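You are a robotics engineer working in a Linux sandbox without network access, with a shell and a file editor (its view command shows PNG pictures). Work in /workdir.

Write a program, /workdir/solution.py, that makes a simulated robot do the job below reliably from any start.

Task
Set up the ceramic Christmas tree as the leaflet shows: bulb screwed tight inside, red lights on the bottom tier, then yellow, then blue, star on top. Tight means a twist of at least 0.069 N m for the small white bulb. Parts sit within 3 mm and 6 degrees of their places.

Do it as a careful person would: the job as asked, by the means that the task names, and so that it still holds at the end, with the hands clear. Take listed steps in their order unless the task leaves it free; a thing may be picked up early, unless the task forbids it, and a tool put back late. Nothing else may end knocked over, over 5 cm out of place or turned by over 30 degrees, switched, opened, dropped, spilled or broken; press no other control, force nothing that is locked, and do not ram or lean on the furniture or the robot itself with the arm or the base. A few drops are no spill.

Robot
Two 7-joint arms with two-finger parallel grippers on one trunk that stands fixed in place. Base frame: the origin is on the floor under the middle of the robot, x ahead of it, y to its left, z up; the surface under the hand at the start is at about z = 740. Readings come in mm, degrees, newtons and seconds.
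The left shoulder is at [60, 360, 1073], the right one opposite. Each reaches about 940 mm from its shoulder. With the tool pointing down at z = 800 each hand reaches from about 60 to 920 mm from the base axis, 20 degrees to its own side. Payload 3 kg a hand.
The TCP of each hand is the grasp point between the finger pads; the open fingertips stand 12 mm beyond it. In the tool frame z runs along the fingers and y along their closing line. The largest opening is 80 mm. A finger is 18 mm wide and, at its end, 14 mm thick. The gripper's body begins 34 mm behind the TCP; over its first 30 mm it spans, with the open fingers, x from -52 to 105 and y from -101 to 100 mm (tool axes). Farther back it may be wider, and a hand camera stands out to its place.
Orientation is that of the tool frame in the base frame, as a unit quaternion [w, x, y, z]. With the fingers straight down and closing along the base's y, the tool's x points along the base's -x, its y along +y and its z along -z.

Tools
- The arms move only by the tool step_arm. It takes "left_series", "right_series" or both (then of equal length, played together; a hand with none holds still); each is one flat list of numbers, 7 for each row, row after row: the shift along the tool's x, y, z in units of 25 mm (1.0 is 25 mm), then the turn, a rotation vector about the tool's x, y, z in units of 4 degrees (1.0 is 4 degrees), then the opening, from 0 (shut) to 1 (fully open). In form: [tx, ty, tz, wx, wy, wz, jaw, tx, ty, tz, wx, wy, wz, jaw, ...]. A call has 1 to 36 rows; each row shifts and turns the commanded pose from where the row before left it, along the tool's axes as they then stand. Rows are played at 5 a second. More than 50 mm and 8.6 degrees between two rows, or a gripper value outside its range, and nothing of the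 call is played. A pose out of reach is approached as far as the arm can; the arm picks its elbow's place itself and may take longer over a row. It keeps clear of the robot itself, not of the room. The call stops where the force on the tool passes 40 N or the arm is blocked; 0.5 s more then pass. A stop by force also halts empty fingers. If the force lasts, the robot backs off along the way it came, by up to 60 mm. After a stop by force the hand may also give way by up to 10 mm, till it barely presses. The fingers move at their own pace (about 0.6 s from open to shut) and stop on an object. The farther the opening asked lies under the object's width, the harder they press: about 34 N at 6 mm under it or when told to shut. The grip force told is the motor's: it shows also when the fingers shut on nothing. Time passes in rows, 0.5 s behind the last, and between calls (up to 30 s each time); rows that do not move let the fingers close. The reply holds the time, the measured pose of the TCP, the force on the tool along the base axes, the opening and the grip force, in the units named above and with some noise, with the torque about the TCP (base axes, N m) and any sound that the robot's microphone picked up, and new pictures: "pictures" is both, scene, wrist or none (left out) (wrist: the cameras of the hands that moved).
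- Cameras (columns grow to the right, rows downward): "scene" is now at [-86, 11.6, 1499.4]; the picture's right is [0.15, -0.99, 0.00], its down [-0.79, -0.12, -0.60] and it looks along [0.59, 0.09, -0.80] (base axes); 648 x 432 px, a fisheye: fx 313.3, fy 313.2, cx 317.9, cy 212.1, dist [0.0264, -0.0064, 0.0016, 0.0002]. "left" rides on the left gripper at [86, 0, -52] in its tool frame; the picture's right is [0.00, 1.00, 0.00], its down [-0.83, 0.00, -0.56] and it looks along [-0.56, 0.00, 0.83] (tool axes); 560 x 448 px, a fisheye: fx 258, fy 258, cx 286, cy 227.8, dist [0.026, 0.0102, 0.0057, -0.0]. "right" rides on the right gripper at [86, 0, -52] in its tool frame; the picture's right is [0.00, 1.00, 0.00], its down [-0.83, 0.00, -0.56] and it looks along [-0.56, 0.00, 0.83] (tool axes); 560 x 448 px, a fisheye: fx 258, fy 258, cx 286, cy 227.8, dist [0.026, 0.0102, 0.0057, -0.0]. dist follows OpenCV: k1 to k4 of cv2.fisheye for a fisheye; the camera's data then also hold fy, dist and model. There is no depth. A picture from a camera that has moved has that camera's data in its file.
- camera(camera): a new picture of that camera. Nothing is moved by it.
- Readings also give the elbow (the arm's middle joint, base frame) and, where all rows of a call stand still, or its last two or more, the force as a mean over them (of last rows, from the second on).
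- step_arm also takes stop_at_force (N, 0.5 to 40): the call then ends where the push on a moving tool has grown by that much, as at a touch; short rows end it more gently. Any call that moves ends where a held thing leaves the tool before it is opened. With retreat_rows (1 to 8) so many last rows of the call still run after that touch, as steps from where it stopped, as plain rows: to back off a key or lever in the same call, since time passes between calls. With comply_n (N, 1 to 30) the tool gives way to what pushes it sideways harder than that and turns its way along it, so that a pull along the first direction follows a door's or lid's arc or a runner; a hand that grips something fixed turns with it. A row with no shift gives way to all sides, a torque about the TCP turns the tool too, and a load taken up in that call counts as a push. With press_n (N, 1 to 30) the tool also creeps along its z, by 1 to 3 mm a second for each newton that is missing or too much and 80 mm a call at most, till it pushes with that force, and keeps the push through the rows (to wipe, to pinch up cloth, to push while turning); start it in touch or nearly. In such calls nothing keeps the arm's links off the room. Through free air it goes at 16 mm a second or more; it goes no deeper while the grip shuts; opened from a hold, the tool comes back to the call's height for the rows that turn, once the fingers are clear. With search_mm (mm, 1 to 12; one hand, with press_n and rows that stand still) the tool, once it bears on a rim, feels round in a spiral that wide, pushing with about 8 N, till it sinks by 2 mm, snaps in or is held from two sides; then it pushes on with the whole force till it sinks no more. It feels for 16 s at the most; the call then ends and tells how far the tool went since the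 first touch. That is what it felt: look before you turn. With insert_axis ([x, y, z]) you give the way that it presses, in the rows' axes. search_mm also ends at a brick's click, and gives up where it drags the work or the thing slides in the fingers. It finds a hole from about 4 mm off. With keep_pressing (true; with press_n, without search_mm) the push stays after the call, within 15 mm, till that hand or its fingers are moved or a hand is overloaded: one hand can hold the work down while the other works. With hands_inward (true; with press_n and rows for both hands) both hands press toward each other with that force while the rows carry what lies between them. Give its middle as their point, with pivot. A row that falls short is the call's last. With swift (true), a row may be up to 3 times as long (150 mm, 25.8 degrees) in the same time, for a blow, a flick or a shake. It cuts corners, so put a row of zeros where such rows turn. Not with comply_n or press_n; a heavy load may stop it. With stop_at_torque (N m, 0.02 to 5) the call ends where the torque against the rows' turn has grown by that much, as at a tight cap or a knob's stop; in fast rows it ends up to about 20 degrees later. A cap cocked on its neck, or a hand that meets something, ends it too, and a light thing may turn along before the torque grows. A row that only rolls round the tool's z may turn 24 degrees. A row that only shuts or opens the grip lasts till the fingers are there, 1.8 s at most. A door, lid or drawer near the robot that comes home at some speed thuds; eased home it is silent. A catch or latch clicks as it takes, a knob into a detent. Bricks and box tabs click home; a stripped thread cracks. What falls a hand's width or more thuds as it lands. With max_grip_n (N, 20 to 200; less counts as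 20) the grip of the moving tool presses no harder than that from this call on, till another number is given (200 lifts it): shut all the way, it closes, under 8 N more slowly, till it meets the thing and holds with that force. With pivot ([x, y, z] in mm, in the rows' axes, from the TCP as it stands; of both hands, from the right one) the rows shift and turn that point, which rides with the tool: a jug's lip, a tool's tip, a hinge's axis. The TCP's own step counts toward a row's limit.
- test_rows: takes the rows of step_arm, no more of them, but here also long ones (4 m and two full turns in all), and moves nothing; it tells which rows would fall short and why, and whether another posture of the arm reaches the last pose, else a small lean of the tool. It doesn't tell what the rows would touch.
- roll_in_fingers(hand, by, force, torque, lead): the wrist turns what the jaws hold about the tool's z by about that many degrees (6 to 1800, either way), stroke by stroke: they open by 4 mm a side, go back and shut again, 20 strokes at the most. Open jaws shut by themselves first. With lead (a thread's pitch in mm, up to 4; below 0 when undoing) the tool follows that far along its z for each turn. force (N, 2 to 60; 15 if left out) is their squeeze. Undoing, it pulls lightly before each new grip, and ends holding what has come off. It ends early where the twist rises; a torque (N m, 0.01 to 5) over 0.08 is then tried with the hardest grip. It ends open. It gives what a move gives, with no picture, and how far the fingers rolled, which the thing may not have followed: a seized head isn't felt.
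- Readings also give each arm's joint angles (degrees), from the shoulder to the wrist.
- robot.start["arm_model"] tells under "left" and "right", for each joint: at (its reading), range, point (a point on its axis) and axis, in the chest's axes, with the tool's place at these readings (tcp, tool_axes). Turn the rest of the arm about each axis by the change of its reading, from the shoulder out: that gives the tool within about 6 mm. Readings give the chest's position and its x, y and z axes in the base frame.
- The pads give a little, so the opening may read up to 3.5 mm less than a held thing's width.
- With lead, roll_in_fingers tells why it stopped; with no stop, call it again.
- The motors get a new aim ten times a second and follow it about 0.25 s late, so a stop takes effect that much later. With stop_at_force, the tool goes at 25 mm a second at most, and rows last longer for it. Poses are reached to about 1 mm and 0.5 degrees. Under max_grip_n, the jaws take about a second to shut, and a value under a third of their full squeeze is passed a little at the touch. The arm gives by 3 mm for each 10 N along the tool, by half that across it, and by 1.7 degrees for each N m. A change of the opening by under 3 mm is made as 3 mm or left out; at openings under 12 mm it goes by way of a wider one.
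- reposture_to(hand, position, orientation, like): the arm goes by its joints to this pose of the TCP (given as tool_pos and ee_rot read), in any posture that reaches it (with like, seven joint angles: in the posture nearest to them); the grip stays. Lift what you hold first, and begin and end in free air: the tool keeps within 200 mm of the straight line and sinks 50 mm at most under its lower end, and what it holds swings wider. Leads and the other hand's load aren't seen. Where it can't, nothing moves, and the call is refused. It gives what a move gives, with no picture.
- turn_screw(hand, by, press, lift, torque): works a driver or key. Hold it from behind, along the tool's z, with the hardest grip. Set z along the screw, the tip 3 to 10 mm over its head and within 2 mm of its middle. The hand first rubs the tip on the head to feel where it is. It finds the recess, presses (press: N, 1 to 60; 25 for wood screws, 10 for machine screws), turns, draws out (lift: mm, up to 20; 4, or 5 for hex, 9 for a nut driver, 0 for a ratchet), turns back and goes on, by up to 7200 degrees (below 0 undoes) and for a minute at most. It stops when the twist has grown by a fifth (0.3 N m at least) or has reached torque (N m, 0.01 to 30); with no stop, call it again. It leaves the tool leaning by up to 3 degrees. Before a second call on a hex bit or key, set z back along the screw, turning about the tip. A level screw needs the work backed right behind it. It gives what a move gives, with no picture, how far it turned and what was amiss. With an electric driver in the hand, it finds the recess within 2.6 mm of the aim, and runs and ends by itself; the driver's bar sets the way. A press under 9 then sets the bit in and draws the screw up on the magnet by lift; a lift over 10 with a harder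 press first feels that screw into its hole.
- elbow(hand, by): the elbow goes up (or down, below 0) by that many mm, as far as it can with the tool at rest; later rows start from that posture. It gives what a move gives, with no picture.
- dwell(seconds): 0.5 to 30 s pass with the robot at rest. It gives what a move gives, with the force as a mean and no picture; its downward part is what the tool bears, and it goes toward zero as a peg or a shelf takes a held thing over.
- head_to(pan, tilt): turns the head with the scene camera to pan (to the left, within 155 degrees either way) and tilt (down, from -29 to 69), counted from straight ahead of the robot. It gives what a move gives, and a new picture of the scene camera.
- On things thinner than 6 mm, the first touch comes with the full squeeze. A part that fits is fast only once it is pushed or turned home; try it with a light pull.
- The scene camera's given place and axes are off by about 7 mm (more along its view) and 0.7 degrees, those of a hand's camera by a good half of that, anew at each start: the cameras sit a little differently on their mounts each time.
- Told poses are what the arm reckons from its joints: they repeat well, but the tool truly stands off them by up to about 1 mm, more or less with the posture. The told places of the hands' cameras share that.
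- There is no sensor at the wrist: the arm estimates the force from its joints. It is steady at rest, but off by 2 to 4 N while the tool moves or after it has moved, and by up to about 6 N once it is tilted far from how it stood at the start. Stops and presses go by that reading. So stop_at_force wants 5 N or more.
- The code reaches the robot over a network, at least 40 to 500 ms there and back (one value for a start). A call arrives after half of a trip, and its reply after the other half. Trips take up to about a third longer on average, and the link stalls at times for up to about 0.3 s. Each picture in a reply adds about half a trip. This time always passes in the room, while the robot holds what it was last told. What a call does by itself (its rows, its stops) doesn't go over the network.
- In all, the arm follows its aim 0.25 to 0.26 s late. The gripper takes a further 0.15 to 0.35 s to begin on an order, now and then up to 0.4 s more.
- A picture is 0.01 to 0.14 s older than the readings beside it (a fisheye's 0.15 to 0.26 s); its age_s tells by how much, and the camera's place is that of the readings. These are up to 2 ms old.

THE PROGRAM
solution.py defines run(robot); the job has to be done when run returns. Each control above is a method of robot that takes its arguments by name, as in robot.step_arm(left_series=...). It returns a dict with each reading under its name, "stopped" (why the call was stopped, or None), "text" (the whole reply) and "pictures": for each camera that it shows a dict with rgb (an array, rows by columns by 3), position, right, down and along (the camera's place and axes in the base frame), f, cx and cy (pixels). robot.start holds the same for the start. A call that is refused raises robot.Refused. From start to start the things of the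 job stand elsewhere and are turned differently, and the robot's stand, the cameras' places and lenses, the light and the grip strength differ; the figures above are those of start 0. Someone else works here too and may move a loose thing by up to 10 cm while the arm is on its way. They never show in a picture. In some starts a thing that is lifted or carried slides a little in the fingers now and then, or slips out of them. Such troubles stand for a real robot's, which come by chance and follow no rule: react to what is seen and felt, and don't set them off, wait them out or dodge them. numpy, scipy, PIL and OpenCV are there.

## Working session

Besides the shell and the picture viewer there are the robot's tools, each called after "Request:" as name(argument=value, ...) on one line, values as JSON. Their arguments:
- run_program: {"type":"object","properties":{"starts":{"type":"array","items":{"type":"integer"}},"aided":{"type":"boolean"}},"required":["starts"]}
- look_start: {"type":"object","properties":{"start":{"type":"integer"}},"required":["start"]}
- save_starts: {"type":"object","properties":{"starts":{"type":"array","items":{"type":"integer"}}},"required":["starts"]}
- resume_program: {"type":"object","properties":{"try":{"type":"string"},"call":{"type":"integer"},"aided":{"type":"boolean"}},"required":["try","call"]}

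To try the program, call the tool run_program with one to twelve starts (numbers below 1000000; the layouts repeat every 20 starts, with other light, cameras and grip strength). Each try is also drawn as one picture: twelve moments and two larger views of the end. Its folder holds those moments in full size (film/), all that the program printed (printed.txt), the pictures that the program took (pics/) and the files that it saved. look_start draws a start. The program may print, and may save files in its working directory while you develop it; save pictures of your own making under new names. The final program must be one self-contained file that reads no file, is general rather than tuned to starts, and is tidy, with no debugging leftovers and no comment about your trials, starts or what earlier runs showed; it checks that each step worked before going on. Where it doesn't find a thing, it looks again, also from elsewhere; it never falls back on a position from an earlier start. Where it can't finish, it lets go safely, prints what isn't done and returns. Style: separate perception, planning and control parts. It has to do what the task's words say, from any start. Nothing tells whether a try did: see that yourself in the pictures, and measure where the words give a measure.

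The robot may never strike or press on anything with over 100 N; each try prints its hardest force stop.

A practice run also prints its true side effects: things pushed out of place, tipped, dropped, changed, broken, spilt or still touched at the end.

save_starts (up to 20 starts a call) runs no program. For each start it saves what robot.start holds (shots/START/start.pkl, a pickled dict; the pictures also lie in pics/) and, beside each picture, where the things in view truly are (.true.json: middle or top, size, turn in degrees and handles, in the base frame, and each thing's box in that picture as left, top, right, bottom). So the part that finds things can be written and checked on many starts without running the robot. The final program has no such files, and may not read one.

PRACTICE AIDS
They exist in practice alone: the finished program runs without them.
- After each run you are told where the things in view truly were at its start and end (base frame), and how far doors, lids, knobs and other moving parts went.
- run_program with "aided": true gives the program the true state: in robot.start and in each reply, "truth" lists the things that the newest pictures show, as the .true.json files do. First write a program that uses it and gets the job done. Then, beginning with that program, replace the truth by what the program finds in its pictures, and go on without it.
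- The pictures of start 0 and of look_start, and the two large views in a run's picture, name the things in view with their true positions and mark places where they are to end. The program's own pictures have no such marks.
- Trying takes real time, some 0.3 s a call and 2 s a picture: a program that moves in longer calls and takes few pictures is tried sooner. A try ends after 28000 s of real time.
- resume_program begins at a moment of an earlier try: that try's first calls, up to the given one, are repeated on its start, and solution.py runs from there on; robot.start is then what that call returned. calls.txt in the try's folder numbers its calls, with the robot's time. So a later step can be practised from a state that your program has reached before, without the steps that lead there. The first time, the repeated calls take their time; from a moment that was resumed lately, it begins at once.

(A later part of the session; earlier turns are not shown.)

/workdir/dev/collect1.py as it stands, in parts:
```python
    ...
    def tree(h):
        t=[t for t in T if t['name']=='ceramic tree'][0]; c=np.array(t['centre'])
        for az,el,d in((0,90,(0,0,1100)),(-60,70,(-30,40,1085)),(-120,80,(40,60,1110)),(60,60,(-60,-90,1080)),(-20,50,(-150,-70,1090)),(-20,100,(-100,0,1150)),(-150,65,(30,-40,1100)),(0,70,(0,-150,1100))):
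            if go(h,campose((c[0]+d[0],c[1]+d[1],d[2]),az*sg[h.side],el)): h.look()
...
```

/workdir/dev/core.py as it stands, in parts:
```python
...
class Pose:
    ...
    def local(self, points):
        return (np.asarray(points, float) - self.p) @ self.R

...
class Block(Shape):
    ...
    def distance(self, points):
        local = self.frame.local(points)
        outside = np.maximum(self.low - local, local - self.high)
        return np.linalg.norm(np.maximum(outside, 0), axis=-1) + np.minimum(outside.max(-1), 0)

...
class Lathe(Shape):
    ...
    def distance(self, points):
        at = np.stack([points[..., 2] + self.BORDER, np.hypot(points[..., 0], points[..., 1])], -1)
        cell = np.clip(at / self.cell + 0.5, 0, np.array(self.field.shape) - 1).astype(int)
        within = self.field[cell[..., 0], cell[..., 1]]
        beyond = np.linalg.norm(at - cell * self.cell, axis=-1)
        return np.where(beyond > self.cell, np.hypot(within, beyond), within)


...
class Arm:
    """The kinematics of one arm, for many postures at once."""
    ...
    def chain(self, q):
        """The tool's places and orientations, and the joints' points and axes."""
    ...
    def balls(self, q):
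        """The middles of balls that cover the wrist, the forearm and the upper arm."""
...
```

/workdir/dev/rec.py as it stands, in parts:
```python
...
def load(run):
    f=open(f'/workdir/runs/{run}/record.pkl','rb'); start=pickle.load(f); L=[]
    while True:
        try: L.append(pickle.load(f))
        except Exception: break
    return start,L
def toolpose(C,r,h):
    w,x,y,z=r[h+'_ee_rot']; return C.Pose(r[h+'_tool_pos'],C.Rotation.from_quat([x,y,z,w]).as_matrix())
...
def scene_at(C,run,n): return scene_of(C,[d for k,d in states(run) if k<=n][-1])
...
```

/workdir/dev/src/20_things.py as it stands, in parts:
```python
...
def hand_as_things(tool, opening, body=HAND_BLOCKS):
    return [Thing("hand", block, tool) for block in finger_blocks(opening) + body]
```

```bash
cd /workdir/dev; export OMP_NUM_THREADS=1 OPENBLAS_NUM_THREADS=1; cat src/20_things.py; cat > x1.py <<'EOF'
from shp0 import *
run='033_start61'
st,L=load(run)
sc=scene_at(C,run,236)
arm=C.Arm(st if isinstance(st,dict) else st[0],'right')
r=L[239][2]
q=np.array(r['right_joint angles']); tool=toolpose(C,r,'right')
print('tool axes',np.round(tool.R.T,2))
pts=sc.tree.points()
loc=tool.local(pts)
print('tree pts in tool frame near the axis')
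d=np.hypot(loc[:,0],loc[:,1])
for z0 in range(-20,-300,-20):
    m=(loc[:,2]<=z0)&(loc[:,2]>z0-20)
    if m.any():
        i=np.flatnonzero(m)[d[m].argmin()]; print(z0,np.round(loc[i]),round(d[i]),np.round(pts[i]))
B=arm.balls(q[None])[0]
print(np.round(tool.local(B)), np.round(sc.tree.distance(B)-arm.RADII))
for t in C.hand_as_things(tool,10): print(np.round(t.distance(pts).min(),1))
p,R,points,axes=arm.chain(q[None]); print(np.round(tool.local(points[0])), np.round(axes[0]@tool.R,2))
print(st['arm_model']['right'])
EOF
python3 x1.py
```

```text
# ======================================================================================
# The things of the job and the hand. A part's origin is the middle of its lower end.
# ======================================================================================

PEG = Lathe([(1.7, 0), (2.3, 0.8), (2.3, 11)],
            [(4.8, 11), (5.7, 13), (5.8, 19), (5.6, 23.5), (4.5, 28), (2.7, 31.5), (0.5, 34)])
PEG_COLOUR = Lathe([(1.4, 0.7), (2, 1.4), (2, 11.3)],       # what shows of it in full colour
                   [(4.4, 11.3), (5.2, 13), (5.45, 19), (5.4, 23.5), (4.25, 28), (2.5, 31.4),
                    (0.3, 33.8)])
BULB = Lathe([(2.9, 0), (5.6, 3), (5.6, 13)],
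             [(7.3, 13), (9.7, 19), (10.5, 27), (10.1, 34), (7.6, 41), (4.6, 45), (2.2, 47)])
BASE = Lathe([(62.3, 6.6), (62.4, 9), (46, 24)], [(44, 24), (48.4, 33.4)], [(29, 33), (29, 42)],
             [(62, 0), (62, 6.6)])
TREE = Lathe([(86, 0), (88, 8), (60, 35)], [(60, 35), (68, 42), (38, 75)],
             [(38, 75), (45, 84), (21, 114)], [(21, 114), (27, 120), (12.5, 150)],
             [(12.5, 150), (17.5, 156), (7, 187)])
SOCKET = Lathe([(10.1, 34), (10.1, 37.5)])
HOLE = Balls(np.array([3 * Z]), np.array([8.0]))    # stands for all that hides a stem in its hole
STEM_LENGTH = 11
SOCKET_HEIGHT = 38          # the mouth of the lamp socket, over the base's foot
BULB_ON_THREAD = 33         # the bulb's lower end before it is screwed in, over the base's foot
BULB_TIGHT = 25             # and afterwards
BULB_PITCH = 2.5
BULB_TORQUE = 0.1           # N m: well over what is asked, and too little to spin the base
TREE_SEAT = 34              # the tree's foot, over the base's foot
STAR_MIDDLE = 35


def star_shape():
    """A five-pointed star in the x-z plane, on a collar and a stem."""
    def corner(radius, angle, y):
        return (radius * np.sin(np.radians(angle)), y,
                STAR_MIDDLE + radius * np.cos(np.radians(angle)))

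    corners = [(20.5, 0, 2.3), (9.3, -36, 2.4), (9.3, 36, 2.4), (6, 0, 5), (0, 0, 5)]
    arms = [np.array([corner(r, a + da, side * y) for side in (-1, 1) for r, da, y in corners])
            for a in range(0, 360, 72)]
    foot = Lathe([(1.9, 0), (2.3, 0.7), (2.3, 11)], [(5, 11), (5, 25)])
    return Union([foot, Block((-20, -5, 18), (20, 5, 56))], foot.pieces + arms)


STAR = star_shape()

# The mouths of the holes in the tree's frame. The star stands along the tree's x.
HOLES = np.vstack([ring(83, 16, 5, -90), ring(60.1, 58, 4, 45), ring(39.7, 98, 3, -90), 187 * Z])
HOLE_SPOTS = HOLES - 1.5 * Z        # where they look darkest
HOLE_PARTS = ["red"] * 5 + ["yellow"] * 4 + ["blue"] * 3 + ["star"]
COLOURS = ("red", "yellow", "blue")

# The tray's frame: the middle of its felt, with y along it and the racks toward -y.
TRAY_HEIGHT = 9
TRAY = Block((-130, -421, -TRAY_HEIGHT), (130, 421, 0))
RACKS = [Block((32, -280, 0), (58, -140, 15)), Block((-28, -330, 0), (-2, -140, 15)),
         Block((-88, -380, 0), (-62, -140, 15)), Block((30, -380, 0), (70, -340, 15)),
         Block((-90, 345, 0), (-50, 385, 17))]
STAR_PERCH = (50, -360, 3)  # the bottom of the hole in the star's rack
TABLE_HEIGHT = 740          # roughly; the tray gives it exactly
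TABLE_FRONT = 350           # how far the table surely extends from the tray's middle to the robot
REACH_X, REACH_Y = (200, 1050), (-720, 720)
TABLE = Block((-3000, -3000, -500), (3000, 3000, 0))

# The leaflet's frame: the middle of its lower edge, with x toward its back.
LEAFLET = Union([Block((0, -210, 0), (4, 210, 297), Pose((0, 0, 5), turn(Y, 30))),
                 Block((3, -210, 0), (270, 210, 8)), Block((90, -210, 0), (220, 210, 150))])

SHAPES = {"red": PEG, "yellow": PEG, "blue": PEG, "star": STAR, "bulb": BULB, "base": BASE,
          "tree": TREE, "tray": TRAY, "leaflet": LEAFLET}

# Small parts: the height of their bulk, and the colour and the widths of the blobs they make.
BULK = {"red": 20, "yellow": 20, "blue": 20, "star": 31, "bulb": 29}
LYING_HEIGHTS = {"red": 5.8, "yellow": 5.8, "blue": 5.8, "star": 5, "bulb": 10.5}
FEATURES = {"red": "red", "yellow": "gold", "blue": "blue", "star": "gold", "bulb": "white"}
BLOB_WIDTHS = {"red": (6, 24), "yellow": (6, 24), "blue": (6, 24), "star": (12, 45),
               "bulb": (14, 36)}

# What shows of each thing: groups of pieces that may cover each other, each with its feature.
LOOKS = {"red": [[("red", piece) for piece in PEG_COLOUR.pieces]],
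         "yellow": [[("gold", piece) for piece in PEG_COLOUR.pieces]],
         "blue": [[("blue", piece) for piece in PEG_COLOUR.pieces]],
         "star": [[("gilt", piece) for piece in STAR.pieces]],
         "bulb": [[("tan", BULB.pieces[0]), ("white", BULB.pieces[1])]],
         "base": [[("bright", piece) for piece in BASE.pieces[:3]], [("dark", SOCKET.pieces[0])]],
         "tree": [[("green", piece) for piece in TREE.pieces]],
         "tray": [[("tan", block.pieces[0])] for block in (TRAY, *RACKS)],
         "leaflet": [[("bright", LEAFLET.pieces[0])]]}

DOWN = np.diag([-1.0, 1.0, -1.0])
FULLY_OPEN = 80
FINGERTIP = 12              # beyond the TCP
CAMERA_MOUNT = Pose((86, 0, -52), turn(Y, -34.3) @ turn(Z, 90))


def pointing(heading, lean=0.0):
    """Fingers down, the camera facing the heading; a positive lean lowers the camera."""
    return turn(Z, heading) @ turn(Y, -lean) @ DOWN


def finger_blocks(opening):
    """The fingertips first, then their shanks, in the tool frame."""
    y = opening / 2
    return [Block((-x, side * (y + inner), low), (x, side * (y + outer), high))
            for x, inner, outer, low, high in ((9, 0, 14.5, -6, 12), (10, 6, 21, -14, -6),
                                               (10.5, 11, 27, -36, -14))
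            for side in (-1, 1)]


# Edges of the hand that its camera sees: from, to, and the way toward the dark side. Those of a
# finger count their y from its pad's face.
FINGER_EDGES = [((8.7, 9.26, -4), (8.7, 9.26, 7), -Y), ((8.7, 14.38, -4), (8.7, 14.38, 7), Y),
                ((8.7, 11, 9.5), (8.7, 12.7, 9.5), Z), ((9.5, 16.93, -9), (9.5, 23.46, -19), Y),
                ((10.3, 25.28, -24), (10.3, 25.28, -29), Y), ((-8.1, 2, -6.1), (-8.1, 7, -6.1), X)]
BODY_EDGE = ((14.3, 4, -34.8), (14.3, 85, -34.8), Z)

HAND_BLOCKS = [Block((-22, -101, -50), (22, 101, -34)), Block((-24, -103, -103), (24, 103, -50)),
               Block((-28, -70, -103), (28, 70, -50)), Block((-32, -40, -103), (32, 40, -55)),
               Block((-52, -22, -82), (-30, 22, -44)), Block((27, -12, -100), (90, 12, -66)),
               Block((-16, -13, -26), (16, 17, 4), CAMERA_MOUNT),
               Block((-44, -44, -160), (44, 44, -103)), Block((-30, -90, -160), (30, 90, -105))]


def seat(tree, hole):
    """The pose of a part that sits in the hole."""
    return tree.pose.stepped(HOLES[hole] - STEM_LENGTH * Z)


def hand_as_things(tool, opening, body=HAND_BLOCKS):
    return [Thing("hand", block, tool) for block in finger_blocks(opening) + body]


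tool axes [[ 0.63 -0.77  0.1 ]
 [-0.54 -0.34  0.77]
 [-0.56 -0.54 -0.63]]
tree pts in tool frame near the axis
-60 [ -16. -123.  -66.] 124 [532.  44. 792.]
-80 [  32. -142.  -81.] 145 [582.  22. 792.]
-100 [ -16. -109. -103.] 110 [545.  59. 826.]
-120 [  29. -129. -120.] 132 [594.  42. 826.]
-140 [ -15.  -91. -147.] 92 [561.  76. 868.]
-160 [  18. -108. -163.] 110 [600.  66. 868.]
-180 [ -14.  -74. -184.] 75 [573.  90. 904.]
-200 [ -12.  -52. -214.] 53 [579.  97. 940.]
-220 [   1.  -59. -220.] 59 [595.  92. 940.]
-240 [  -9.  -35. -242.] 36 [587. 104. 971.]
[[   0.   -0. -180.]
 [   0.   -0. -230.]
 [  36.   80. -207.]
 [  86.   57. -207.]
 [ -14.  102. -207.]
 [  71.  183. -161.]
 [  94.  251. -131.]
 [ 122.  337.  -93.]
 [ 151.  423.  -55.]
 [  87.  455.   92.]] [  8. -17.  58.  63.  71. 100. 164. 253. 336. 419.]
119.6
141.3
110.0
143.4
95.7
141.5
26.9
5.2
37.6
66.6
88.2
99.8
127.4
38.0
-0.3
[[  23.  486.  239.]
 [  23.  486.  239.]
 [ 182.  497.  -34.]
 [ 151.  423.  -55.]
 [  36.   80. -207.]
 [  36.   80. -207.]
 [   0.   -0. -100.]] [[ 0.1   0.77 -0.63]
 [-0.82 -0.29 -0.49]
 [ 0.5   0.03 -0.86]
 [-0.78  0.45 -0.44]
 [-0.4  -0.89 -0.21]
 [-0.91  0.41 -0.  ]
 [ 0.    0.    1.  ]]
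{'at': [17.41, -12.18, 6.88, 128.74, 1.63, 63.36, 23.46], 'range': [[-164.0, 164.0], [-99.0, 99.0], [-164.0, 164.0], [6.0, 174.0], [-164.0, 164.0], [-33.0, 179.0], [-209.0, 119.0]], 'point': [[60.0, -360.0, 0.0], [60.0, -360.0, 0.0], [-3.6, -380.0, 308.9], [69.8, -346.6, 326.2], [417.8, -193.3, 227.7], [417.8, -193.3, 227.7], [498.6, -158.4, 120.8]], 'axis': [[0.0, 0.0, 1.0], [-0.2992, 0.9542, 0.0], [-0.2014, -0.0631, 0.9775], [-0.4088, 0.9123, -0.0253], [0.8203, 0.3552, -0.4483], [-0.3973, 0.9177, 0.0001], [0.0001, 0.0001, -1.0]], 'slides': [False, False, False, False, False, False, False], 'tcp': [498.6, -158.3, 20.8], 'tool_axes': [[-1.0, 0.0008, -0.0001], [0.0008, 1.0, 0.0001], [0.0001, 0.0001, -1.0]]}
```

```bash
cd /workdir/dev; export OMP_NUM_THREADS=1 OPENBLAS_NUM_THREADS=1; cat > x1.py <<'EOF'
from shp0 import *
import glob
run='033_start61'
st,L=load(run)
print(L[237][1])
# statistics: how far repostures end from the wanted posture
for run in sorted(glob.glob('/workdir/runs/033_*')):
    run=run.split('/')[-1]
    st,L=load(run); out=[]
    for i,(tool,k,r,stack) in enumerate(L):
        if tool=='reposture_to' and not isinstance(r,str):
            h=k['hand']; d=np.abs(np.array(r[h+'_joint angles'])-k['like']).max()
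            out.append((i+1,round(d)))
    print(run,len(out),[o for o in out if o[1]>4], [ (i+1,[l for l in r['text'].split('\n') if 'leant' in l or 'touch' in l]) for i,(t,k,r,s) in enumerate(L) if not isinstance(r,str) and ('leant' in r['text'] or 'touch' in r['text'])])
EOF
python3 x1.py
```

```text
{'hand': 'right', 'position': [430.5596801126127, -129.2670762680232, 1068.2839021429781], 'orientation': [0.15771191329221138, 0.7671539892480691, 0.5863975621820077, -0.20673559986969303], 'like': [-3.598498608077878, -5.364996511753375, 42.11582048923597, 122.25507939152486, -14.078082340631404, 86.47717496986475, -213.21911908026473]}
033_start44 120 [(103, 5), (482, 5)] []
033_start47 77 [] []
033_start48 135 [(153, 8), (410, 5), (423, 15), (425, 5), (551, 30)] []
033_start51 109 [(180, 29), (205, 49), (234, 54)] []
033_start53 119 [(122, 15)] []
033_start54 201 [(198, 23), (252, 5), (494, 10), (518, 9), (683, 7), (685, 38), (702, 15)] []
033_start59 120 [(330, 8), (355, 7), (473, 6), (521, 5)] []
033_start61 111 [(238, 61), (243, 14)] [(240, ['the right wrist leant on something, up to 42 N']), (241, ['the right wrist leant on something, up to 7 N'])]
033_start62 148 [(187, 9), (359, 19), (361, 12), (480, 13)] []
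033_start77 110 [(386, 5)] []
033_start90 133 [(211, 7), (311, 7), (527, 6), (590, 36)] []
033_start98 117 [(68, 24), (70, 10), (171, 6), (324, 16), (624, 5), (637, 28)] []
```

```bash
cd /workdir/dev; export OMP_NUM_THREADS=1 OPENBLAS_NUM_THREADS=1; cat > x1.py <<'EOF'
from shp0 import *
import glob
for run in sorted(glob.glob('/workdir/runs/03[123]_*')):
    run=run.split('/')[-1]
    st,L=load(run); out=[]
    for i,(tool,k,r,stack) in enumerate(L):
        if tool=='reposture_to' and not isinstance(r,str):
            h=k['hand']; d=np.abs(np.array(r[h+'_joint angles'])-k['like']).max()
            prev=[x for x in L[:i] if not isinstance(x[2],str)][-1][2]
            if d>13: print(run[-2:],i+1,h[0],np.round(k['position']).astype(int),'prev',np.round(prev[h+'_joint angles']).astype(int),'like',np.round(k['like']).astype(int),'got',np.round(r[h+'_joint angles']).astype(int),stack[6:8], L[i+1][3][4:6])
EOF
python3 x1.py
```

```text
78 67 l [323 152 849] prev [ 14   0  26 156  -7  43 -83] like [ 39   0   1 155  -7  43 -83] got [ 14   0  26 155  -7  44 -83] ['travel', 'begin'] ['move', 'swing']
78 224 l [ 572  162 1068] prev [  18   11   34  107   18   83 -133] like [ 25  -2 -11 125  36  55 -97] got [ 11  -2   2 125  36  55 -97] ['travel', 'begin'] ['move', 'swing']
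52 66 l [377 223 846] prev [ 14   1  12 155 -12  40 -84] like [ 34   1  -8 155 -12  41 -84] got [ 14   1  12 155 -12  41 -84] ['travel', 'begin'] ['move', 'swing']
52 68 l [423 267 862] prev [   6   -1    5  155   32   36 -137] like [  45    0  -35  155   32   36 -137] got [   6    0    4  155   32   37 -137] ['travel', 'begin'] ['move', 'look']
52 368 l [ 725  169 1156] prev [ 35  54 -35  29   0 114 111] like [ 39  59 -59  27  20 116 107] got [ 36  55 -41  28   5 115 110] ['travel', 'begin'] ['move', 'swing']
48 423 l [ 607  154 1077] prev [ 17   0  -2 122  36  48 -84] like [ 32   0 -17 122  36  49 -85] got [ 17   0  -2 122  36  49 -85] ['travel', 'begin'] ['move', 'swing']
48 551 l [ 558   70 1025] prev [  7   0  23 134 -36  22  58] like [-23   0  53 134 -36  23  58] got [  7   0  23 134 -36  22  58] ['travel', 'begin'] ['move', 'look']
51 180 r [ 506 -142  943] prev [   4    1   16  140   48   40 -111] like [  33    1  -13  140   48   40 -112] got [   4    1   16  140   48   40 -111] ['travel', 'begin'] ['move', 'look']
51 205 r [451 -43 988] prev [ 41  -1  -4 132   8  51  14] like [ 91   0 -53 131   8  52  14] got [ 42   0  -4 131   8  52  14] ['travel', 'begin'] ['move', 'swing']
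51 234 r [ 377   48 1001] prev [ 42   0   6 131  25  52 -45] like [ 96   0 -49 130  25  52 -44] got [ 42   0   6 130  25  52 -44] ['travel', 'begin'] ['move', 'swing']
53 122 l [ 563  234 1016] prev [ -1  -2  14 129   1  53  16] like [ 14  -1   0 129   0  53  17] got [  0  -1  14 129   1  53  16] ['travel', 'begin'] ['move', 'look']
54 198 r [434  34 993] prev [ 39   2   5 132  23  40 -44] like [ 61   2 -18 132  24  41 -45] got [ 39   1   5 132  23  40 -45] ['travel', 'begin'] ['move', 'swing']
54 685 r [ 500 -148  922] prev [ 24   1   5 147  70  16 -97] like [ 62   1 -33 147  70  17 -96] got [ 24   1   5 147  69  16 -96] ['travel', 'begin'] ['move', 'swing']
54 702 r [ 513   -2 1024] prev [ 49   2  -7 128 -40  38  83] like [ 34   2   8 128 -41  38  84] got [ 49   2  -7 128 -40  38  84] ['travel', 'begin'] ['move', 'look']
61 238 r [ 431 -129 1068] prev [ -45   47  103  118  -47  110 -181] like [  -4   -5   42  122  -14   86 -213] got [ -45   47  103  118  -47  110 -181] ['travel', 'begin'] ['move', 'swing']
61 243 r [ 487 -334 1046] prev [-21   1  32 120 -16  92 -44] like [ -7   1  18 120 -16  92 -45] got [-21   1  32 120 -16  92 -44] ['travel', 'park'] ['swing', 'follow']
62 359 l [515 177 982] prev [  -9    2   23  131   29   59 -128] like [  10    1    4  131   29   59 -128] got [  -9    2   23  131   29   59 -128] ['travel', 'begin'] ['move', 'swing']
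90 590 r [ 551 -429 1017] prev [-12   1   5 124   0  66  39] like [ 23   1 -31 124   0  66  39] got [-12   1   5 124   0  66  39] ['travel', 'begin'] ['move', 'swing']
98 68 l [324 165 850] prev [ 14  -1  25 157  -8  42 -85] like [ 37  -1   1 157  -8  43 -85] got [ 14  -1  25 157  -8  43 -85] ['travel', 'begin'] ['move', 'swing']
98 324 r [ 442 -103 1113] prev [ 54  23 -18  91  -1  92 -53] like [  13    1   27  109  -11   98 -200] got [  28    1   10  109  -11   98 -200] ['travel', 'begin'] ['move', 'swing']
98 637 r [ 555   38 1122] prev [ -4   0  43 122  -3  28   6] like [-32   1  71 121  -6  28   8] got [ -4   0  43 122  -4  28   6] ['travel', 'begin'] ['move', 'look']
```

```bash
cd /workdir/dev; export OMP_NUM_THREADS=1 OPENBLAS_NUM_THREADS=1; cat > x1.py <<'EOF'
from shp0 import *
import glob
n=0
for run in sorted(glob.glob('/workdir/runs/03[123]_*')):
    run=run.split('/')[-1]
    st,L=load(run); out=[]
    arms={h:C.Arm(st,h) for h in ('left','right')}
    for i,(tool,k,r,stack) in enumerate(L):
        if tool=='reposture_to' and not isinstance(r,str):
            h=k['hand']
            prev=[x for x in L[:i] if not isinstance(x[2],str)]
            if not prev: continue
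            prev=prev[-1][2]
            if np.linalg.norm(np.array(prev[h+'_tool_pos'])-k['position'])<45 and L[i-1][0]=='step_arm' and 'swing' in L[i-1][3]:
                a,b=np.array(prev[h+'_joint angles']),np.array(r[h+'_joint angles'])
                p,R,P,A=arms[h].chain(np.linspace(a,b,11))
                dev=np.linalg.norm(p-np.linspace(p[0],p[-1],11),axis=1).max(); n+=1
                if dev>12: print(run[-2:],i+1,h[0],np.round(k['position']).astype(int),'prev',np.round(a).astype(int),'got',np.round(b).astype(int),'dev',round(dev),'dz',round(p[:,2].min()-p[0,2]),'elbow',round(np.linalg.norm(P[0,3]-P[-1,3])),'dt',round(r['time']-prev['time'],1))
print(n)
EOF
python3 x1.py
```

```text
41 264 r [485  68 942] prev [ 49  13  -7 131 -45  10  61] got [-13  25  58 127 -75  28  78] dev 45 dz -43 elbow 111 dt 2.8
41 276 r [444   7 872] prev [-25  42  71 130 -68  51 -79] got [ -8  24  51 132 -48  36 -90] dev 16 dz -13 elbow 102 dt 1.3
41 416 l [ 506 -175  908] prev [  24   48   28   77    6   71 -129] got [  44   45   -1   76   28   75 -139] dev 13 dz -12 elbow 63 dt 1.5
41 537 l [ 640 -125  881] prev [  8  49  35  91   0  30 -62] got [ 34  43   4  89  38  36 -83] dev 21 dz -20 elbow 89 dt 1.6
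78 137 r [ 525 -135  856] prev [  5  18  19 131   0  36 -48] got [-27  27  50 130 -23  40 -32] dev 14 dz -11 elbow 81 dt 1.8
78 149 r [ 651 -100  876] prev [ -5  51  36  79 -17  82  32] got [17 44  5 79  5 80 20] dev 14 dz -13 elbow 71 dt 1.9
43 201 l [495 -61 971] prev [ 85  22 -37 112 -21  55 108] got [106  34 -61 112  -1  52  95] dev 13 dz -12 elbow 73 dt 1.5
43 312 l [517 -43 956] prev [ 23  22  19 106  -2  59 -22] got [ -4  30  50 106 -19  62 -11] dev 13 dz -13 elbow 70 dt 1.7
43 326 l [ 517   17 1004] prev [-31  42  69 105  -1  74  28] got [-14  27  47 104  17  76  15] dev 13 dz -11 elbow 83 dt 1.4
43 483 r [617  22 917] prev [ 27  28   6 105  11  38 -48] got [ -3  36  40 105 -18  40 -29] dev 18 dz -17 elbow 85 dt 1.8
43 485 r [ 579   77 1023] prev [ 19  16  22 116 -32  22  38] got [-12  26  56 113 -56  32  52] dev 19 dz -19 elbow 73 dt 1.8
43 497 r [580 -63 906] prev [-29  36  61 120 -44  42  15] got [  3  21  27 122 -12  32  -6] dev 26 dz -23 elbow 108 dt 1.8
45 201 r [629  18 925] prev [ -7  39  45 100 -25  46 -31] got [ 16  31  18 101   0  44 -46] dev 13 dz -12 elbow 73 dt 1.6
45 218 r [676 -34 880] prev [ 32  33  -4 106 -18  24  45] got [  0  38  31 103 -52  34  65] dev 21 dz -19 elbow 91 dt 1.8
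45 271 r [586  63 997] prev [ 74  41 -44  80  13  78  70] got [ 53  34 -14  81  -6  77  81] dev 14 dz -14 elbow 64 dt 1.9
45 273 r [ 621  -24 1003] prev [ 41  25 -11  94   3  67  58] got [ 10  27  26  93 -14  68  68] dev 13 dz -13 elbow 62 dt 1.9
45 275 r [ 630  -88 1085] prev [ -2  11  29 106  -6  56  45] got [-30  19  62 105 -19  59  54] dev 12 dz -12 elbow 51 dt 1.8
45 300 r [ 730 -359  863] prev [ -46   67   69   87  -66   81 -187] got [ -25   46   34   89  -33   64 -199] dev 32 dz -24 elbow 117 dt 1.8
45 478 r [ 689 -289  883] prev [-40  39  45 110   6  41 -96] got [ -14   30   16  108   32   47 -113] dev 17 dz -16 elbow 84 dt 2.4
49 114 r [720 -58 877] prev [-17  61  57  84 -52  61 -10] got [  2  46  27  86 -20  50 -24] dev 24 dz -19 elbow 92 dt 1.7
49 116 r [744  17 945] prev [ -6  59  48  69 -12  57 -74] got [ 10  50  20  69  17  58 -88] dev 16 dz -14 elbow 64 dt 1.6
49 218 l [624 -52 925] prev [ 29  30   8 104 -20  33  24] got [ 58  32 -23 104   8  32   6] dev 13 dz -13 elbow 73 dt 2.4
49 460 r [661  -7 924] prev [ 27  30   3 101   9  38 -33] got [  0  35  34 101 -18  40 -17] dev 14 dz -15 elbow 75 dt 1.6
49 462 r [584 -23 896] prev [ 17  23  15 122 -35  23  30] got [-11  31  45 119 -57  33  42] dev 15 dz -13 elbow 76 dt 1.7
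49 474 r [600  28 849] prev [ -5  48  51 106 -83  54  95] got [ 17  36  23 107 -65  39  90] dev 18 dz -16 elbow 86 dt 1.5
49 476 r [637 136 986] prev [ 21  37  29  88 -54  48  79] got [ 44  34  -1  89 -34  40  70] dev 13 dz -12 elbow 60 dt 2.4
52 186 r [662 -73 840] prev [ 24  38   2  98  -3  46 -78] got [  0  43  30  96 -29  50 -62] dev 15 dz -13 elbow 79 dt 1.6
52 188 r [630 176 941] prev [ 28  40  17  92 -26  20  18] got [  7  50  45  88 -60  31  35] dev 22 dz -18 elbow 82 dt 1.5
52 339 r [593 242 886] prev [ 72  59 -36  69  40  50 -10] got [ 56  53 -11  70  14  44   1] dev 13 dz -11 elbow 54 dt 1.5
52 382 l [712  52 879] prev [ 67  54 -49  89  25  47  62] got [ 40  42 -14  90 -14  45  85] dev 28 dz -24 elbow 105 dt 1.7
56 266 l [ 715  179 1049] prev [-22  33  49  88 -25  71 -66] got [  2  25  16  88  -7  68 -75] dev 14 dz -12 elbow 63 dt 1.7
56 567 l [ 752    7 1025] prev [ 30  34  -6  84  20  42 -24] got [  5  36  26  85  -5  41 -10] dev 14 dz -13 elbow 64 dt 1.7
70 281 l [ 582 -190  904] prev [ 73  46 -33  86  29  41  -1] got [51 41 -5 88 -1 37 15] dev 15 dz -15 elbow 72 dt 1.9
44 250 r [514  -5 957] prev [ 12   9  27 131 -34  28  61] got [-21  17  60 129 -49  34  71] dev 13 dz -12 elbow 57 dt 2.0
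44 265 r [634 -74 953] prev [-34  43  66 110 -39  49  13] got [ -2  23  29 112  -2  41 -11] dev 36 dz -32 elbow 125 dt 2.8
44 267 r [ 747 -132  971] prev [-21  38  42  97   4  38 -66] got [ 16  31  -2  95  39  46 -87] dev 32 dz -30 elbow 101 dt 2.2
44 329 r [ 660 -319  835] prev [  6  34  -6 105  24  55 -86] got [-24  37  26 106   0  52 -71] dev 15 dz -14 elbow 85 dt 2.1
44 331 r [ 621 -197  858] prev [-11  27  26 121  -1  34 -46] got [-39  40  54 119 -33  40 -24] dev 19 dz -16 elbow 101 dt 1.8
44 333 r [558 -66 985] prev [-48  19  74 138 -25  11  -5] got [-55  42  82 132 -68  26  23] dev 15 dz -7 elbow 125 dt 2.0
44 345 r [ 516 -431  960] prev [-97  14  98 138 -51  62  10] got [-36  -3  35 140 -37  53  -1] dev 34 dz -32 elbow 82 dt 2.8
44 441 l [526  92 809] prev [-35  52  64 126 -74  49  19] got [-18  35  45 128 -55  33  10] dev 15 dz -11 elbow 105 dt 1.6
44 443 l [570 118 873] prev [-31  36  57 121 -38  46 -19] got [  0  22  25 123 -10  39 -38] dev 21 dz -18 elbow 104 dt 1.9
47 142 r [575 -26 820] prev [ 21  35  10 109   9  42 -70] got [-18  52  53 107 -38  50 -40] dev 43 dz -35 elbow 151 dt 2.2
47 144 r [466  23 942] prev [-26  20  63 141 -35   4   3] got [-43  52  81 135 -85  31  34] dev 35 dz -21 elbow 174 dt 2.3
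47 156 r [ 507 -401  928] prev [-78  19  85 139 -59  67  14] got [-31   2  36 141 -44  54   4] dev 27 dz -25 elbow 93 dt 2.4
48 139 r [655 -30 946] prev [  42   30  -20   98   38   56 -102] got [  9  30  19  99  14  49 -88] dev 18 dz -18 elbow 77 dt 1.9
48 155 l [600 -79 981] prev [ 60  39 -23  78  -4  74 117] got [ 80  52 -56  76  23  78 104] dev 20 dz -18 elbow 78 dt 1.6
48 248 r [ 536 -224  823] prev [ 36  21 -18 133  -8  35 -71] got [-12  23  29 131 -35  41 -53] dev 19 dz -17 elbow 96 dt 2.1
48 250 r [532   7 942] prev [ 18  14  15 132 -47   8  50] got [-25  26  60 128 -76  22  68] dev 32 dz -29 elbow 97 dt 2.2
51 207 r [ 416   51 1077] prev [ 54   2   5 117 -32  70 113] got [140  20 -88 118 -11  64  99] dev 67 dz -67 elbow 103 dt 3.5
51 236 r [ 416   51 1114] prev [ 49   0  10 114 -30  74 111] got [145  18 -93 115 -13  69  98] dev 69 dz -69 elbow 89 dt 3.6
51 504 r [ 575 -170  880] prev [ -5  20  21 124  19  43 -73] got [-48  43  65 123 -26  46 -42] dev 45 dz -39 elbow 159 dt 2.1
51 506 r [ 447  -83 1025] prev [-102   24  130  155  -31   14    7] got [-78  48 107 150 -72  35  33] dev 19 dz 0 elbow 156 dt 1.8
51 521 r [ 553 -331  855] prev [-66  47  67 123 -33  60 -47] got [-39  25  39 125  -1  53 -69] dev 24 dz -19 elbow 136 dt 1.6
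51 523 r [ 636 -440  985] prev [ -61   21   48  114   17   58 -109] got [ -21   15    6  113   32   62 -119] dev 16 dz -16 elbow 67 dt 2.0
53 420 l [540 -10 985] prev [ 20   9  17 129 -45  21  65] got [-21  17  60 127 -62  30  75] dev 18 dz -18 elbow 62 dt 2.0
59 221 l [593 143 803] prev [  6  35  13 111  15  48 -87] got [-24  46  44 111 -17  49 -66] dev 21 dz -17 elbow 109 dt 2.1
59 223 l [524 140 841] prev [-27  27  47 135 -11  26 -46] got [-50  50  68 132 -53  40 -17] dev 24 dz -16 elbow 145 dt 2.3
59 240 l [ 490 -115  946] prev [ -5  51  72 103 -70  77 -52] got [ 10  32  48 105 -49  61 -60] dev 19 dz -16 elbow 98 dt 2.0
59 242 l [ 468 -237 1184] prev [ 26  25  48  86 -65  71 -91] got [ 55  19  11  87 -50  62 -96] dev 15 dz -15 elbow 52 dt 2.7
59 425 r [649 -30 872] prev [  1  35  24 113 -61   8  46] got [-21  47  49 111 -84  23  56] dev 18 dz -16 elbow 87 dt 1.9
59 436 r [654 -36 888] prev [-22  51  59 103 -62  49   7] got [ -8  38  40 106 -41  38  -3] dev 13 dz -11 elbow 75 dt 1.8
59 438 r [597 -56 941] prev [-24  34  57 111 -27  52 -39] got [  1  23  29 112  -4  48 -54] dev 16 dz -15 elbow 82 dt 2.0
59 456 r [ 462 -155  819] prev [-15  19  37 143  -7  26 -48] got [-44  36  62 140 -45  36 -22] dev 19 dz -14 elbow 121 dt 2.1
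59 458 r [ 454 -125  922] prev [-70  23  85 157 -44   1  -5] got [-72  51  84 151 -85  25  21] dev 15 dz 0 elbow 159 dt 2.2
59 471 r [438 -33 867] prev [-25  35  70 134 -70  55  74] got [  2  16  40 136 -50  38  64] dev 23 dz -20 elbow 113 dt 2.0
61 485 l [559 -88 859] prev [ 54  40  -6  95 -42  57 108] got [ 76  44 -32  97 -20  50  96] dev 13 dz -12 elbow 71 dt 1.6
61 487 l [557  29 985] prev [ 79  24 -42 107 -14  64 114] got [ 99  39 -67 108   7  63 100] dev 16 dz -15 elbow 87 dt 1.5
61 599 l [ 639 -125  884] prev [ 10  48  33  91   2  29 -61] got [ 37  42   1  89  41  36 -83] dev 23 dz -20 elbow 91 dt 1.8
62 69 l [595 302 948] prev [-27   9  33 128  -2  44  -2] got [-59  19  66 128 -19  46  10] dev 13 dz -12 elbow 64 dt 2.0
62 183 l [453 257 972] prev [ -93   -7  104  130   13   80 -133] got [ -73   29   89  129  -16   81 -106] dev 23 dz 0 elbow 189 dt 2.3
62 320 l [ 547   41 1041] prev [ 85  21 -48 105 -13  73 117] got [104  39 -75 105   9  72 101] dev 18 dz -17 elbow 97 dt 1.9
62 389 r [549 182 941] prev [ 50  32  -1 100 -38  30  70] got [ 26  35  28  98 -58  39  79] dev 13 dz -11 elbow 63 dt 2.0
62 569 l [715 250 985] prev [-40  40  60  97 -34  62 -21] got [-19  27  32  99 -12  56 -34] dev 17 dz -16 elbow 80 dt 2.1
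62 571 l [772 304 880] prev [ -24   60   41   66  -20   78 -124] got [  -6   52   11   66    6   76 -135] dev 15 dz -13 elbow 62 dt 2.0
77 232 r [ 663 -159  865] prev [-26  46  54 104 -57  60 -22] got [ -5  34  28 106 -37  49 -33] dev 16 dz -14 elbow 83 dt 1.6
77 234 r [608 -20 947] prev [ -13   48   56   87  -25   78 -125] got [  14   35   18   88    2   75 -141] dev 25 dz -23 elbow 99 dt 2.0
77 308 r [ 632 -336  871] prev [  4  25  -3 114  12  53 -79] got [-34  31  37 114 -13  53 -62] dev 19 dz -17 elbow 91 dt 2.2
77 310 r [ 570 -204  901] prev [-18  12  33 136 -20  25 -16] got [-52  28  67 134 -50  35   3] dev 23 dz -21 elbow 100 dt 1.9
77 328 r [ 685 -205 1131] prev [-36  19  62  99 -38  68  82] got [ -5  11  25 100 -26  64  75] dev 14 dz -13 elbow 51 dt 2.1
77 339 r [586  -6 989] prev [ -16   54   70   84  -36   89 -129] got [  15   32   20   86   -1   82 -150] dev 44 dz -39 elbow 130 dt 2.4
90 199 r [594 106 942] prev [ 89  49 -54  93  10  48  76] got [ 67  37 -25  92 -20  50  94] dev 20 dz -18 elbow 87 dt 2.4
90 592 r [ 685 -225  883] prev [ 35  35 -18 100 -22  56 119] got [ 62  47 -51 101   8  53 100] dev 23 dz -20 elbow 102 dt 1.9
90 602 r [ 669   63 1122] prev [ 70  35 -41  75  -6  66  72] got [ 43  30  -2  73 -30  70  83] dev 18 dz -18 elbow 61 dt 2.0
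98 161 r [ 534 -139  856] prev [  5  19  18 129  -1  38 -48] got [-25  27  48 128 -23  40 -33] dev 12 dz -11 elbow 77 dt 2.0
98 479 r [490  68 984] prev [109  22 -63 125 -13  30  71] got [ 54  11  -6 122 -42  38  90] dev 34 dz -34 elbow 93 dt 2.7
631
```

```bash
cd /workdir/dev; cat t_plan.py; cat synth.py; cat devlog.py | head -120
```

```text
from synth import *
class FakeHand:
    def __init__(s,side): s.side=side; s.load=None
class FakeCrew(Crew):
    def __init__(s,S): s.scene=S; s.arms=ARMS; s.hands={k:FakeHand(k) for k in SIDES}; s.log=''
    def take(s,pick,grip):
        h=s.hands[pick.side]; p=pick.goal; p.pose=pick.route[-1]@grip.pose; h.load,h.grip,h.hold=p,grip,grip.pose; s.scene.loose.remove(p)
        s.log+=' %s%s%d(%.0f'%(p.name[0]+('u' if p.name=='bulb' else ''),pick.side[0].upper(),(GRIPS[p.name]+SPARE_GRIPS[p.name]).index(grip),-pick.score); return h
    def insert(s,h):
        put=s.planner.put(h.side,h.load.name,h.grip,h.hold,0.3)
        if not put: return False
        s.log+=',%.0f)'%-put.score
        if h.load.name=='bulb': s.scene.bulb_in=True
        else: s.scene.filled.add(put.goal)
        h.load=None; return True
    def put_aside(s,h):
        w=s.planner.aside(h.side,h.load,h.grip,h.hold)
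        if not w: raise Setback('no aside')
        s.log+=' ASIDE%.0f)'%flat_distance(w.goal.p,h.load.pose.p); h.load.pose=w.goal; s.scene.loose.append(h.load); h.load=None
    def screw_bulb(s): pass
    def carry(s,t,way,lift,on_base=False):
        s.log+=' %s%s[%.0f,%.0f|%.0f]'%(t.name.upper(),way.side[0],flat_distance(t.pose.p,way.goal.p),t.pose.step_to(way.goal)[1][2],-way.score); t.pose=way.goal
if __name__=='__main__':
  for s in map(int,sys.argv[1:]):
    J=Job.__new__(Job); J.crew=FakeCrew(scene(s%20,np.random.default_rng(s))); J.base_checked=J.bulb_tight=False; t0=time.time()
    try:
        for _ in range(70):
            if not J.left_to_do(): break
            J.step()
        else: J.crew.log+=' LOOP'
    except Setback as e: J.crew.log+=' !!! '+str(e)
    print(s,J.crew.log[:420],'%.0fs'%(time.time()-t0),flush=True)
from rec import *; import core as C,time,os
from core import *
ST=pickle.load(open('/workdir/shots/0/start.pkl','rb'))
ARMS={s:Arm(ST,s) for s in SIDES}
HEAD={(1,'red'):-9,(2,'red'):178,(3,'red'):-15,(10,'yellow'):172,(11,'blue'):-13,(12,'yellow'):-153,(13,'red'):0,(14,'blue'):179,(17,'red'):26,(17,'blue'):18,
      (0,'bulb'):-133,(1,'bulb'):-3,(2,'bulb'):-46,(3,'bulb'):-166,(6,'bulb'):-35,(10,'bulb'):56,(11,'bulb'):-142,(12,'bulb'):100,(13,'bulb'):135,(14,'bulb'):44,(16,'bulb'):85,(17,'bulb'):-98,(4,'bulb'):31,(5,'bulb'):-82,(5,'yellow'):36,(7,'bulb'):93,(8,'bulb'):107,(8,'yellow'):178,(9,'bulb'):-155,(9,'red'):2,(15,'bulb'):107,(15,'yellow'):3,(19,'bulb'):61,(18,'bulb'):170,(18,'red'):163}
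JIT=1
def scene(s,rng=None):
    rng=rng or np.random.default_rng(s)
    T=truth(s); g=lambda n:[t for t in T if short(t['name'])==n]; star=g('star')[0]
    S=Scene.__new__(Scene)
    tt=Pose((*star['centre'][:2],752),turn(Z,star['yaw']+90))@Pose((-50,360,-3))
    S.tray=Thing('tray',TRAY,tt,True); S.table=Thing('table',TABLE,tt.stepped(-9*Z),True); S.racks=[Thing('rack',r,tt) for r in RACKS]
    S.leaflet=Thing('leaflet',LEAFLET,tt.stepped((172,150 if s==18 else 0,-9))); S.bulb_in=False; S.filled=set()
    b=g('base')[0]; S.base=Thing('base',BASE,Pose((*b['centre'][:2],749))); t=g('tree')[0]; S.tree=Thing('tree',TREE,Pose((*t['centre'][:2],749),turn(Z,t['yaw'])))
    S.loose=[]; S.held=[]; S.mishaps=[]
    if os.path.exists('scene_%d.pkl'%s): S.leaflet.pose=pickle.load(open('scene_%d.pkl'%s,'rb'))['leaf']
    for t in T:
        n=short(t['name'])
        if n in('base','tree'): continue
        c=np.array(t['centre']); L={'bulb':47,'star':56}.get(n,34)
        if t['tilt']<20: R=turn(Z,t['yaw']); c[2]=t['foot_top_z'][0]+L/2
        else:
            R=turn(Z,HEAD.get((s,n),t['yaw']-90 if n=='bulb' else t['yaw']+rng.choice([-90,90])))@turn(Y,t['tilt']); fl=S.floor_under(c); r=10.5 if n=='bulb' else 5.8
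            if t['tilt']<95: c[2]=(749 if c[2]-r>744.5 else 740)+r
        if JIT: c[:2]+=rng.normal(0,1.5,2); R=turn(Z,rng.normal(0,3))@R
        S.loose.append(Thing(n,SHAPES[n],Pose(c-L/2*R[:,2],R)))
    return S


# ---- development only: log
import functools, time as _time
_LOG = open("log.txt", "w"); _STATE = {"n": 0, "t": 0, "truth": []}
def _log(*a): print("%4d %5.0f" % (_STATE["n"], _STATE["t"]), *a, file=_LOG, flush=True)
def _f(x, d=1): return "(" + ",".join("%.*f" % (d, v) for v in np.ravel(x)) + ")"
def _near(name, p):
    key = {"tree": "ceramic", "base": "base"}.get(name, name)
    c = [t for t in _STATE["truth"] if key in t["name"]]
    if not c: return ""
    t = min(c, key=lambda t: np.linalg.norm(p - t["centre"]))
    return " err%s tt%d" % (_f(p - t["centre"]), t["tilt"])
def _wrap(owner, name, before=None, after=None):
    f = getattr(owner, name) if not isinstance(owner, dict) else owner[name]
    @functools.wraps(f)
    def g(*a, **k):
        m = before(*a, **k) if before else None
        r = f(*a, **k)
        if after: after(r, m, *a, **k)
        return r
    owner.__setitem__(name, g) if isinstance(owner, dict) else setattr(owner, name, g)
def _count(r, m, s, tool, **k):
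    _STATE["n"] += 1; _STATE["t"] = r.get("time", 0)
    if r.get("truth") and r.get("pictures"): _STATE["truth"] = r["truth"]
    if r["stopped"] and "as much as was asked" not in r["stopped"]: _log("   stopped:", r["stopped"][:150])
    if tool == "roll_in_fingers": _log("   roll", r.get("fingers rolled"), r.get("strokes"))
_wrap(Link, "call", after=_count)
_G = globals(); _Q = []
for _n in ("fit_thing", "fit_tree", "fit_hold", "identify"):
    _wrap(_G, _n, after=lambda r, m, *a, **k: _Q.append(r[1]))
_wrap(_G, "fit_mount", after=lambda r, m, *a: _log("mount", _f(np.r_[CAMERA_MOUNT.step_to(r[0])], 2), "q%.2f" % r[1]))
_gi = lambda n, g: (GRIPS[n] + SPARE_GRIPS[n]).index(g)
_wrap(Crew, "take", before=lambda s, p, g: _log("TAKE", p.goal.name, p.side, "g%d" % _gi(p.goal.name, g), _f(p.goal.middle, 0), "t%.0f" % p.goal.pose.tilt, "s%.1f" % p.score))
_wrap(Crew, "insert", before=lambda s, h: _log(" INSERT"))
_wrap(Crew, "put_aside", before=lambda s, h: _log(" ASIDE"))
_wrap(Crew, "screw_bulb", before=lambda s: _log("SCREW"))
_wrap(Crew, "measure_hold", before=lambda s, h: (_log(" STATION"), h.hold)[1], after=lambda r, m, s, h: _log("   hold change", _f(np.r_[m.step_to(h.hold)]), "q%.2f" % max(_Q[-6:])))
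_wrap(Crew, "carry", before=lambda s, t, w, lift, on_base=False: _log("CARRY", t.name, w.side, _f(t.pose.p, 0), _f(w.goal.p, 0), "turn%.0f" % t.pose.step_to(w.goal)[1][2]))
_wrap(Crew, "survey", before=lambda s: _log("SURVEY"), after=lambda r, m, s: _log("   tray", _f(s.scene.tray.pose.p), "tree", _f(s.scene.tree.pose.p), "base", _f(s.scene.base.pose.p), "loose", len(s.scene.loose), "filled", len(s.scene.filled)))
def _chg(tag):
    return dict(before=lambda s, t, v: t.pose, after=lambda r, m, s, t, v: _log("   " + tag, t.name, "d" + _f(t.pose.p - m.p), "t%.1f" % t.pose.tilt, "q%.2f" % _Q[-1] + _near(t.name, t.middle)))
for _n in ("confirm", "refind", "refine"): _wrap(Scene, _n, **_chg(_n))
_wrap(Scene, "accept", after=lambda r, m, s, n, k, v: _log("   accepted", k, "q%.2f" % _Q[-1]))
_wrap(_G, "follow_hold", after=lambda r, m, v, n, hold, *a: _log("   follow", _f(r[0].p - hold.p), "q%.2f" % r[1]))
_wrap(_G, "tree_in_hand", after=lambda r, m, v, f, hold: _log("   tree in hand", _f(np.r_[hold.step_to(r)]), "q%.2f" % _Q[-1]))
_wrap(Hand, "feel", before=lambda s, *p, **k: s.reading("contact_force"), after=lambda r, m, s, *p, **k: _log("   feel short", _f(s.pose.p - p[-1].p), "dF" + _f(s.reading("contact_force") - m)))
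_wrap(Hand, "grasp", after=lambda r, m, s, t, g, f: _log("   grasp w%.1f" % s.width, "off" + _f(s.hold.apply(g.height * Z) - g.pose.apply(g.height * Z)), "a%.1f" % angle_between(s.hold.axis, g.pose.axis)))
_wrap(Setback, "__init__", before=lambda s, m: _log("!! " + m, "q%.2f" % _Q[-1] if _Q else ""))

# ---- state snapshots, for resuming
import pickle as _pk, json as _json
def _pp(p): return (p.p.tolist(), p.R.tolist())
def _snap(job):
    c = job.crew; s = c.scene
    if not s: return
    d = dict(tray=_pp(s.tray.pose), leaflet=_pp(s.leaflet.pose), tree=_pp(s.tree.pose), base=_pp(s.base.pose),
             loose=[(t.name, _pp(t.pose)) for t in s.loose], filled=sorted(int(k) for k in s.filled), bulb_in=s.bulb_in, held=s.held,
             job={k: v for k, v in vars(job).items() if isinstance(v, (bool, int, float))},
             hands={k: dict(mount=_pp(h.mount), opening=float(h.opening), load=h.load and (h.load.name, _pp(h.load.pose), _gi(h.load.name, h.grip), _pp(h.hold))) for k, h in c.hands.items()})
    with open("states.jsonl", "a") as f: f.write(_json.dumps([_STATE["n"], d]) + "\n")
def _scene_from(d):
    s = Scene.__new__(Scene)
    for n in ("tray", "leaflet", "tree", "base"): setattr(s, n, Thing(n, SHAPES[n], Pose(*d[n])))
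    s.tray.floor = True
    s.table = Thing("table", TABLE, s.tray.pose.stepped(-TRAY_HEIGHT * Z), floor=True)
    s.racks = [Thing("rack", rack, s.tray.pose) for rack in RACKS]
    s.loose = [Thing(n, SHAPES[n], Pose(*p)) for n, p in d["loose"]]
    s.mishaps = []; s.filled, s.bulb_in, s.held = set(d["filled"]), d["bulb_in"], d["held"]
    return s
_wrap(Job, "step", before=_snap)
def _resume(run, n, survey=False):
    d = [d for k, d in map(_json.loads, open(f"/workdir/runs/{run}/states.jsonl")) if k == n][-1]
    model = _pk.load(open(f"/workdir/runs/{run}/record.pkl", "rb"))["arm_model"]
    init = Job.__init__
    def new(job, robot):
        robot.start.setdefault("arm_model", model)
        init(job, robot); c = job.crew; _STATE["n"] = n
        c.scene = _scene_from(d); vars(job).update(d["job"])
        for k, h in c.hands.items():
            e = d["hands"][k]; h.mount, h.opening = Pose(*e["mount"]), e["opening"]
            if e["load"]:
                name, p, g, hold = e["load"]
                h.load, h.grip, h.hold = Thing(name, SHAPES[name], Pose(*p)), (GRIPS[name] + SPARE_GRIPS[name])[g], Pose(*hold)
        c.prepare = lambda: None
        if not survey:
            c.withdraw = lambda: vars(c).pop("withdraw"); c.survey = lambda: vars(c).pop("survey")
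    Job.__init__ = new
```

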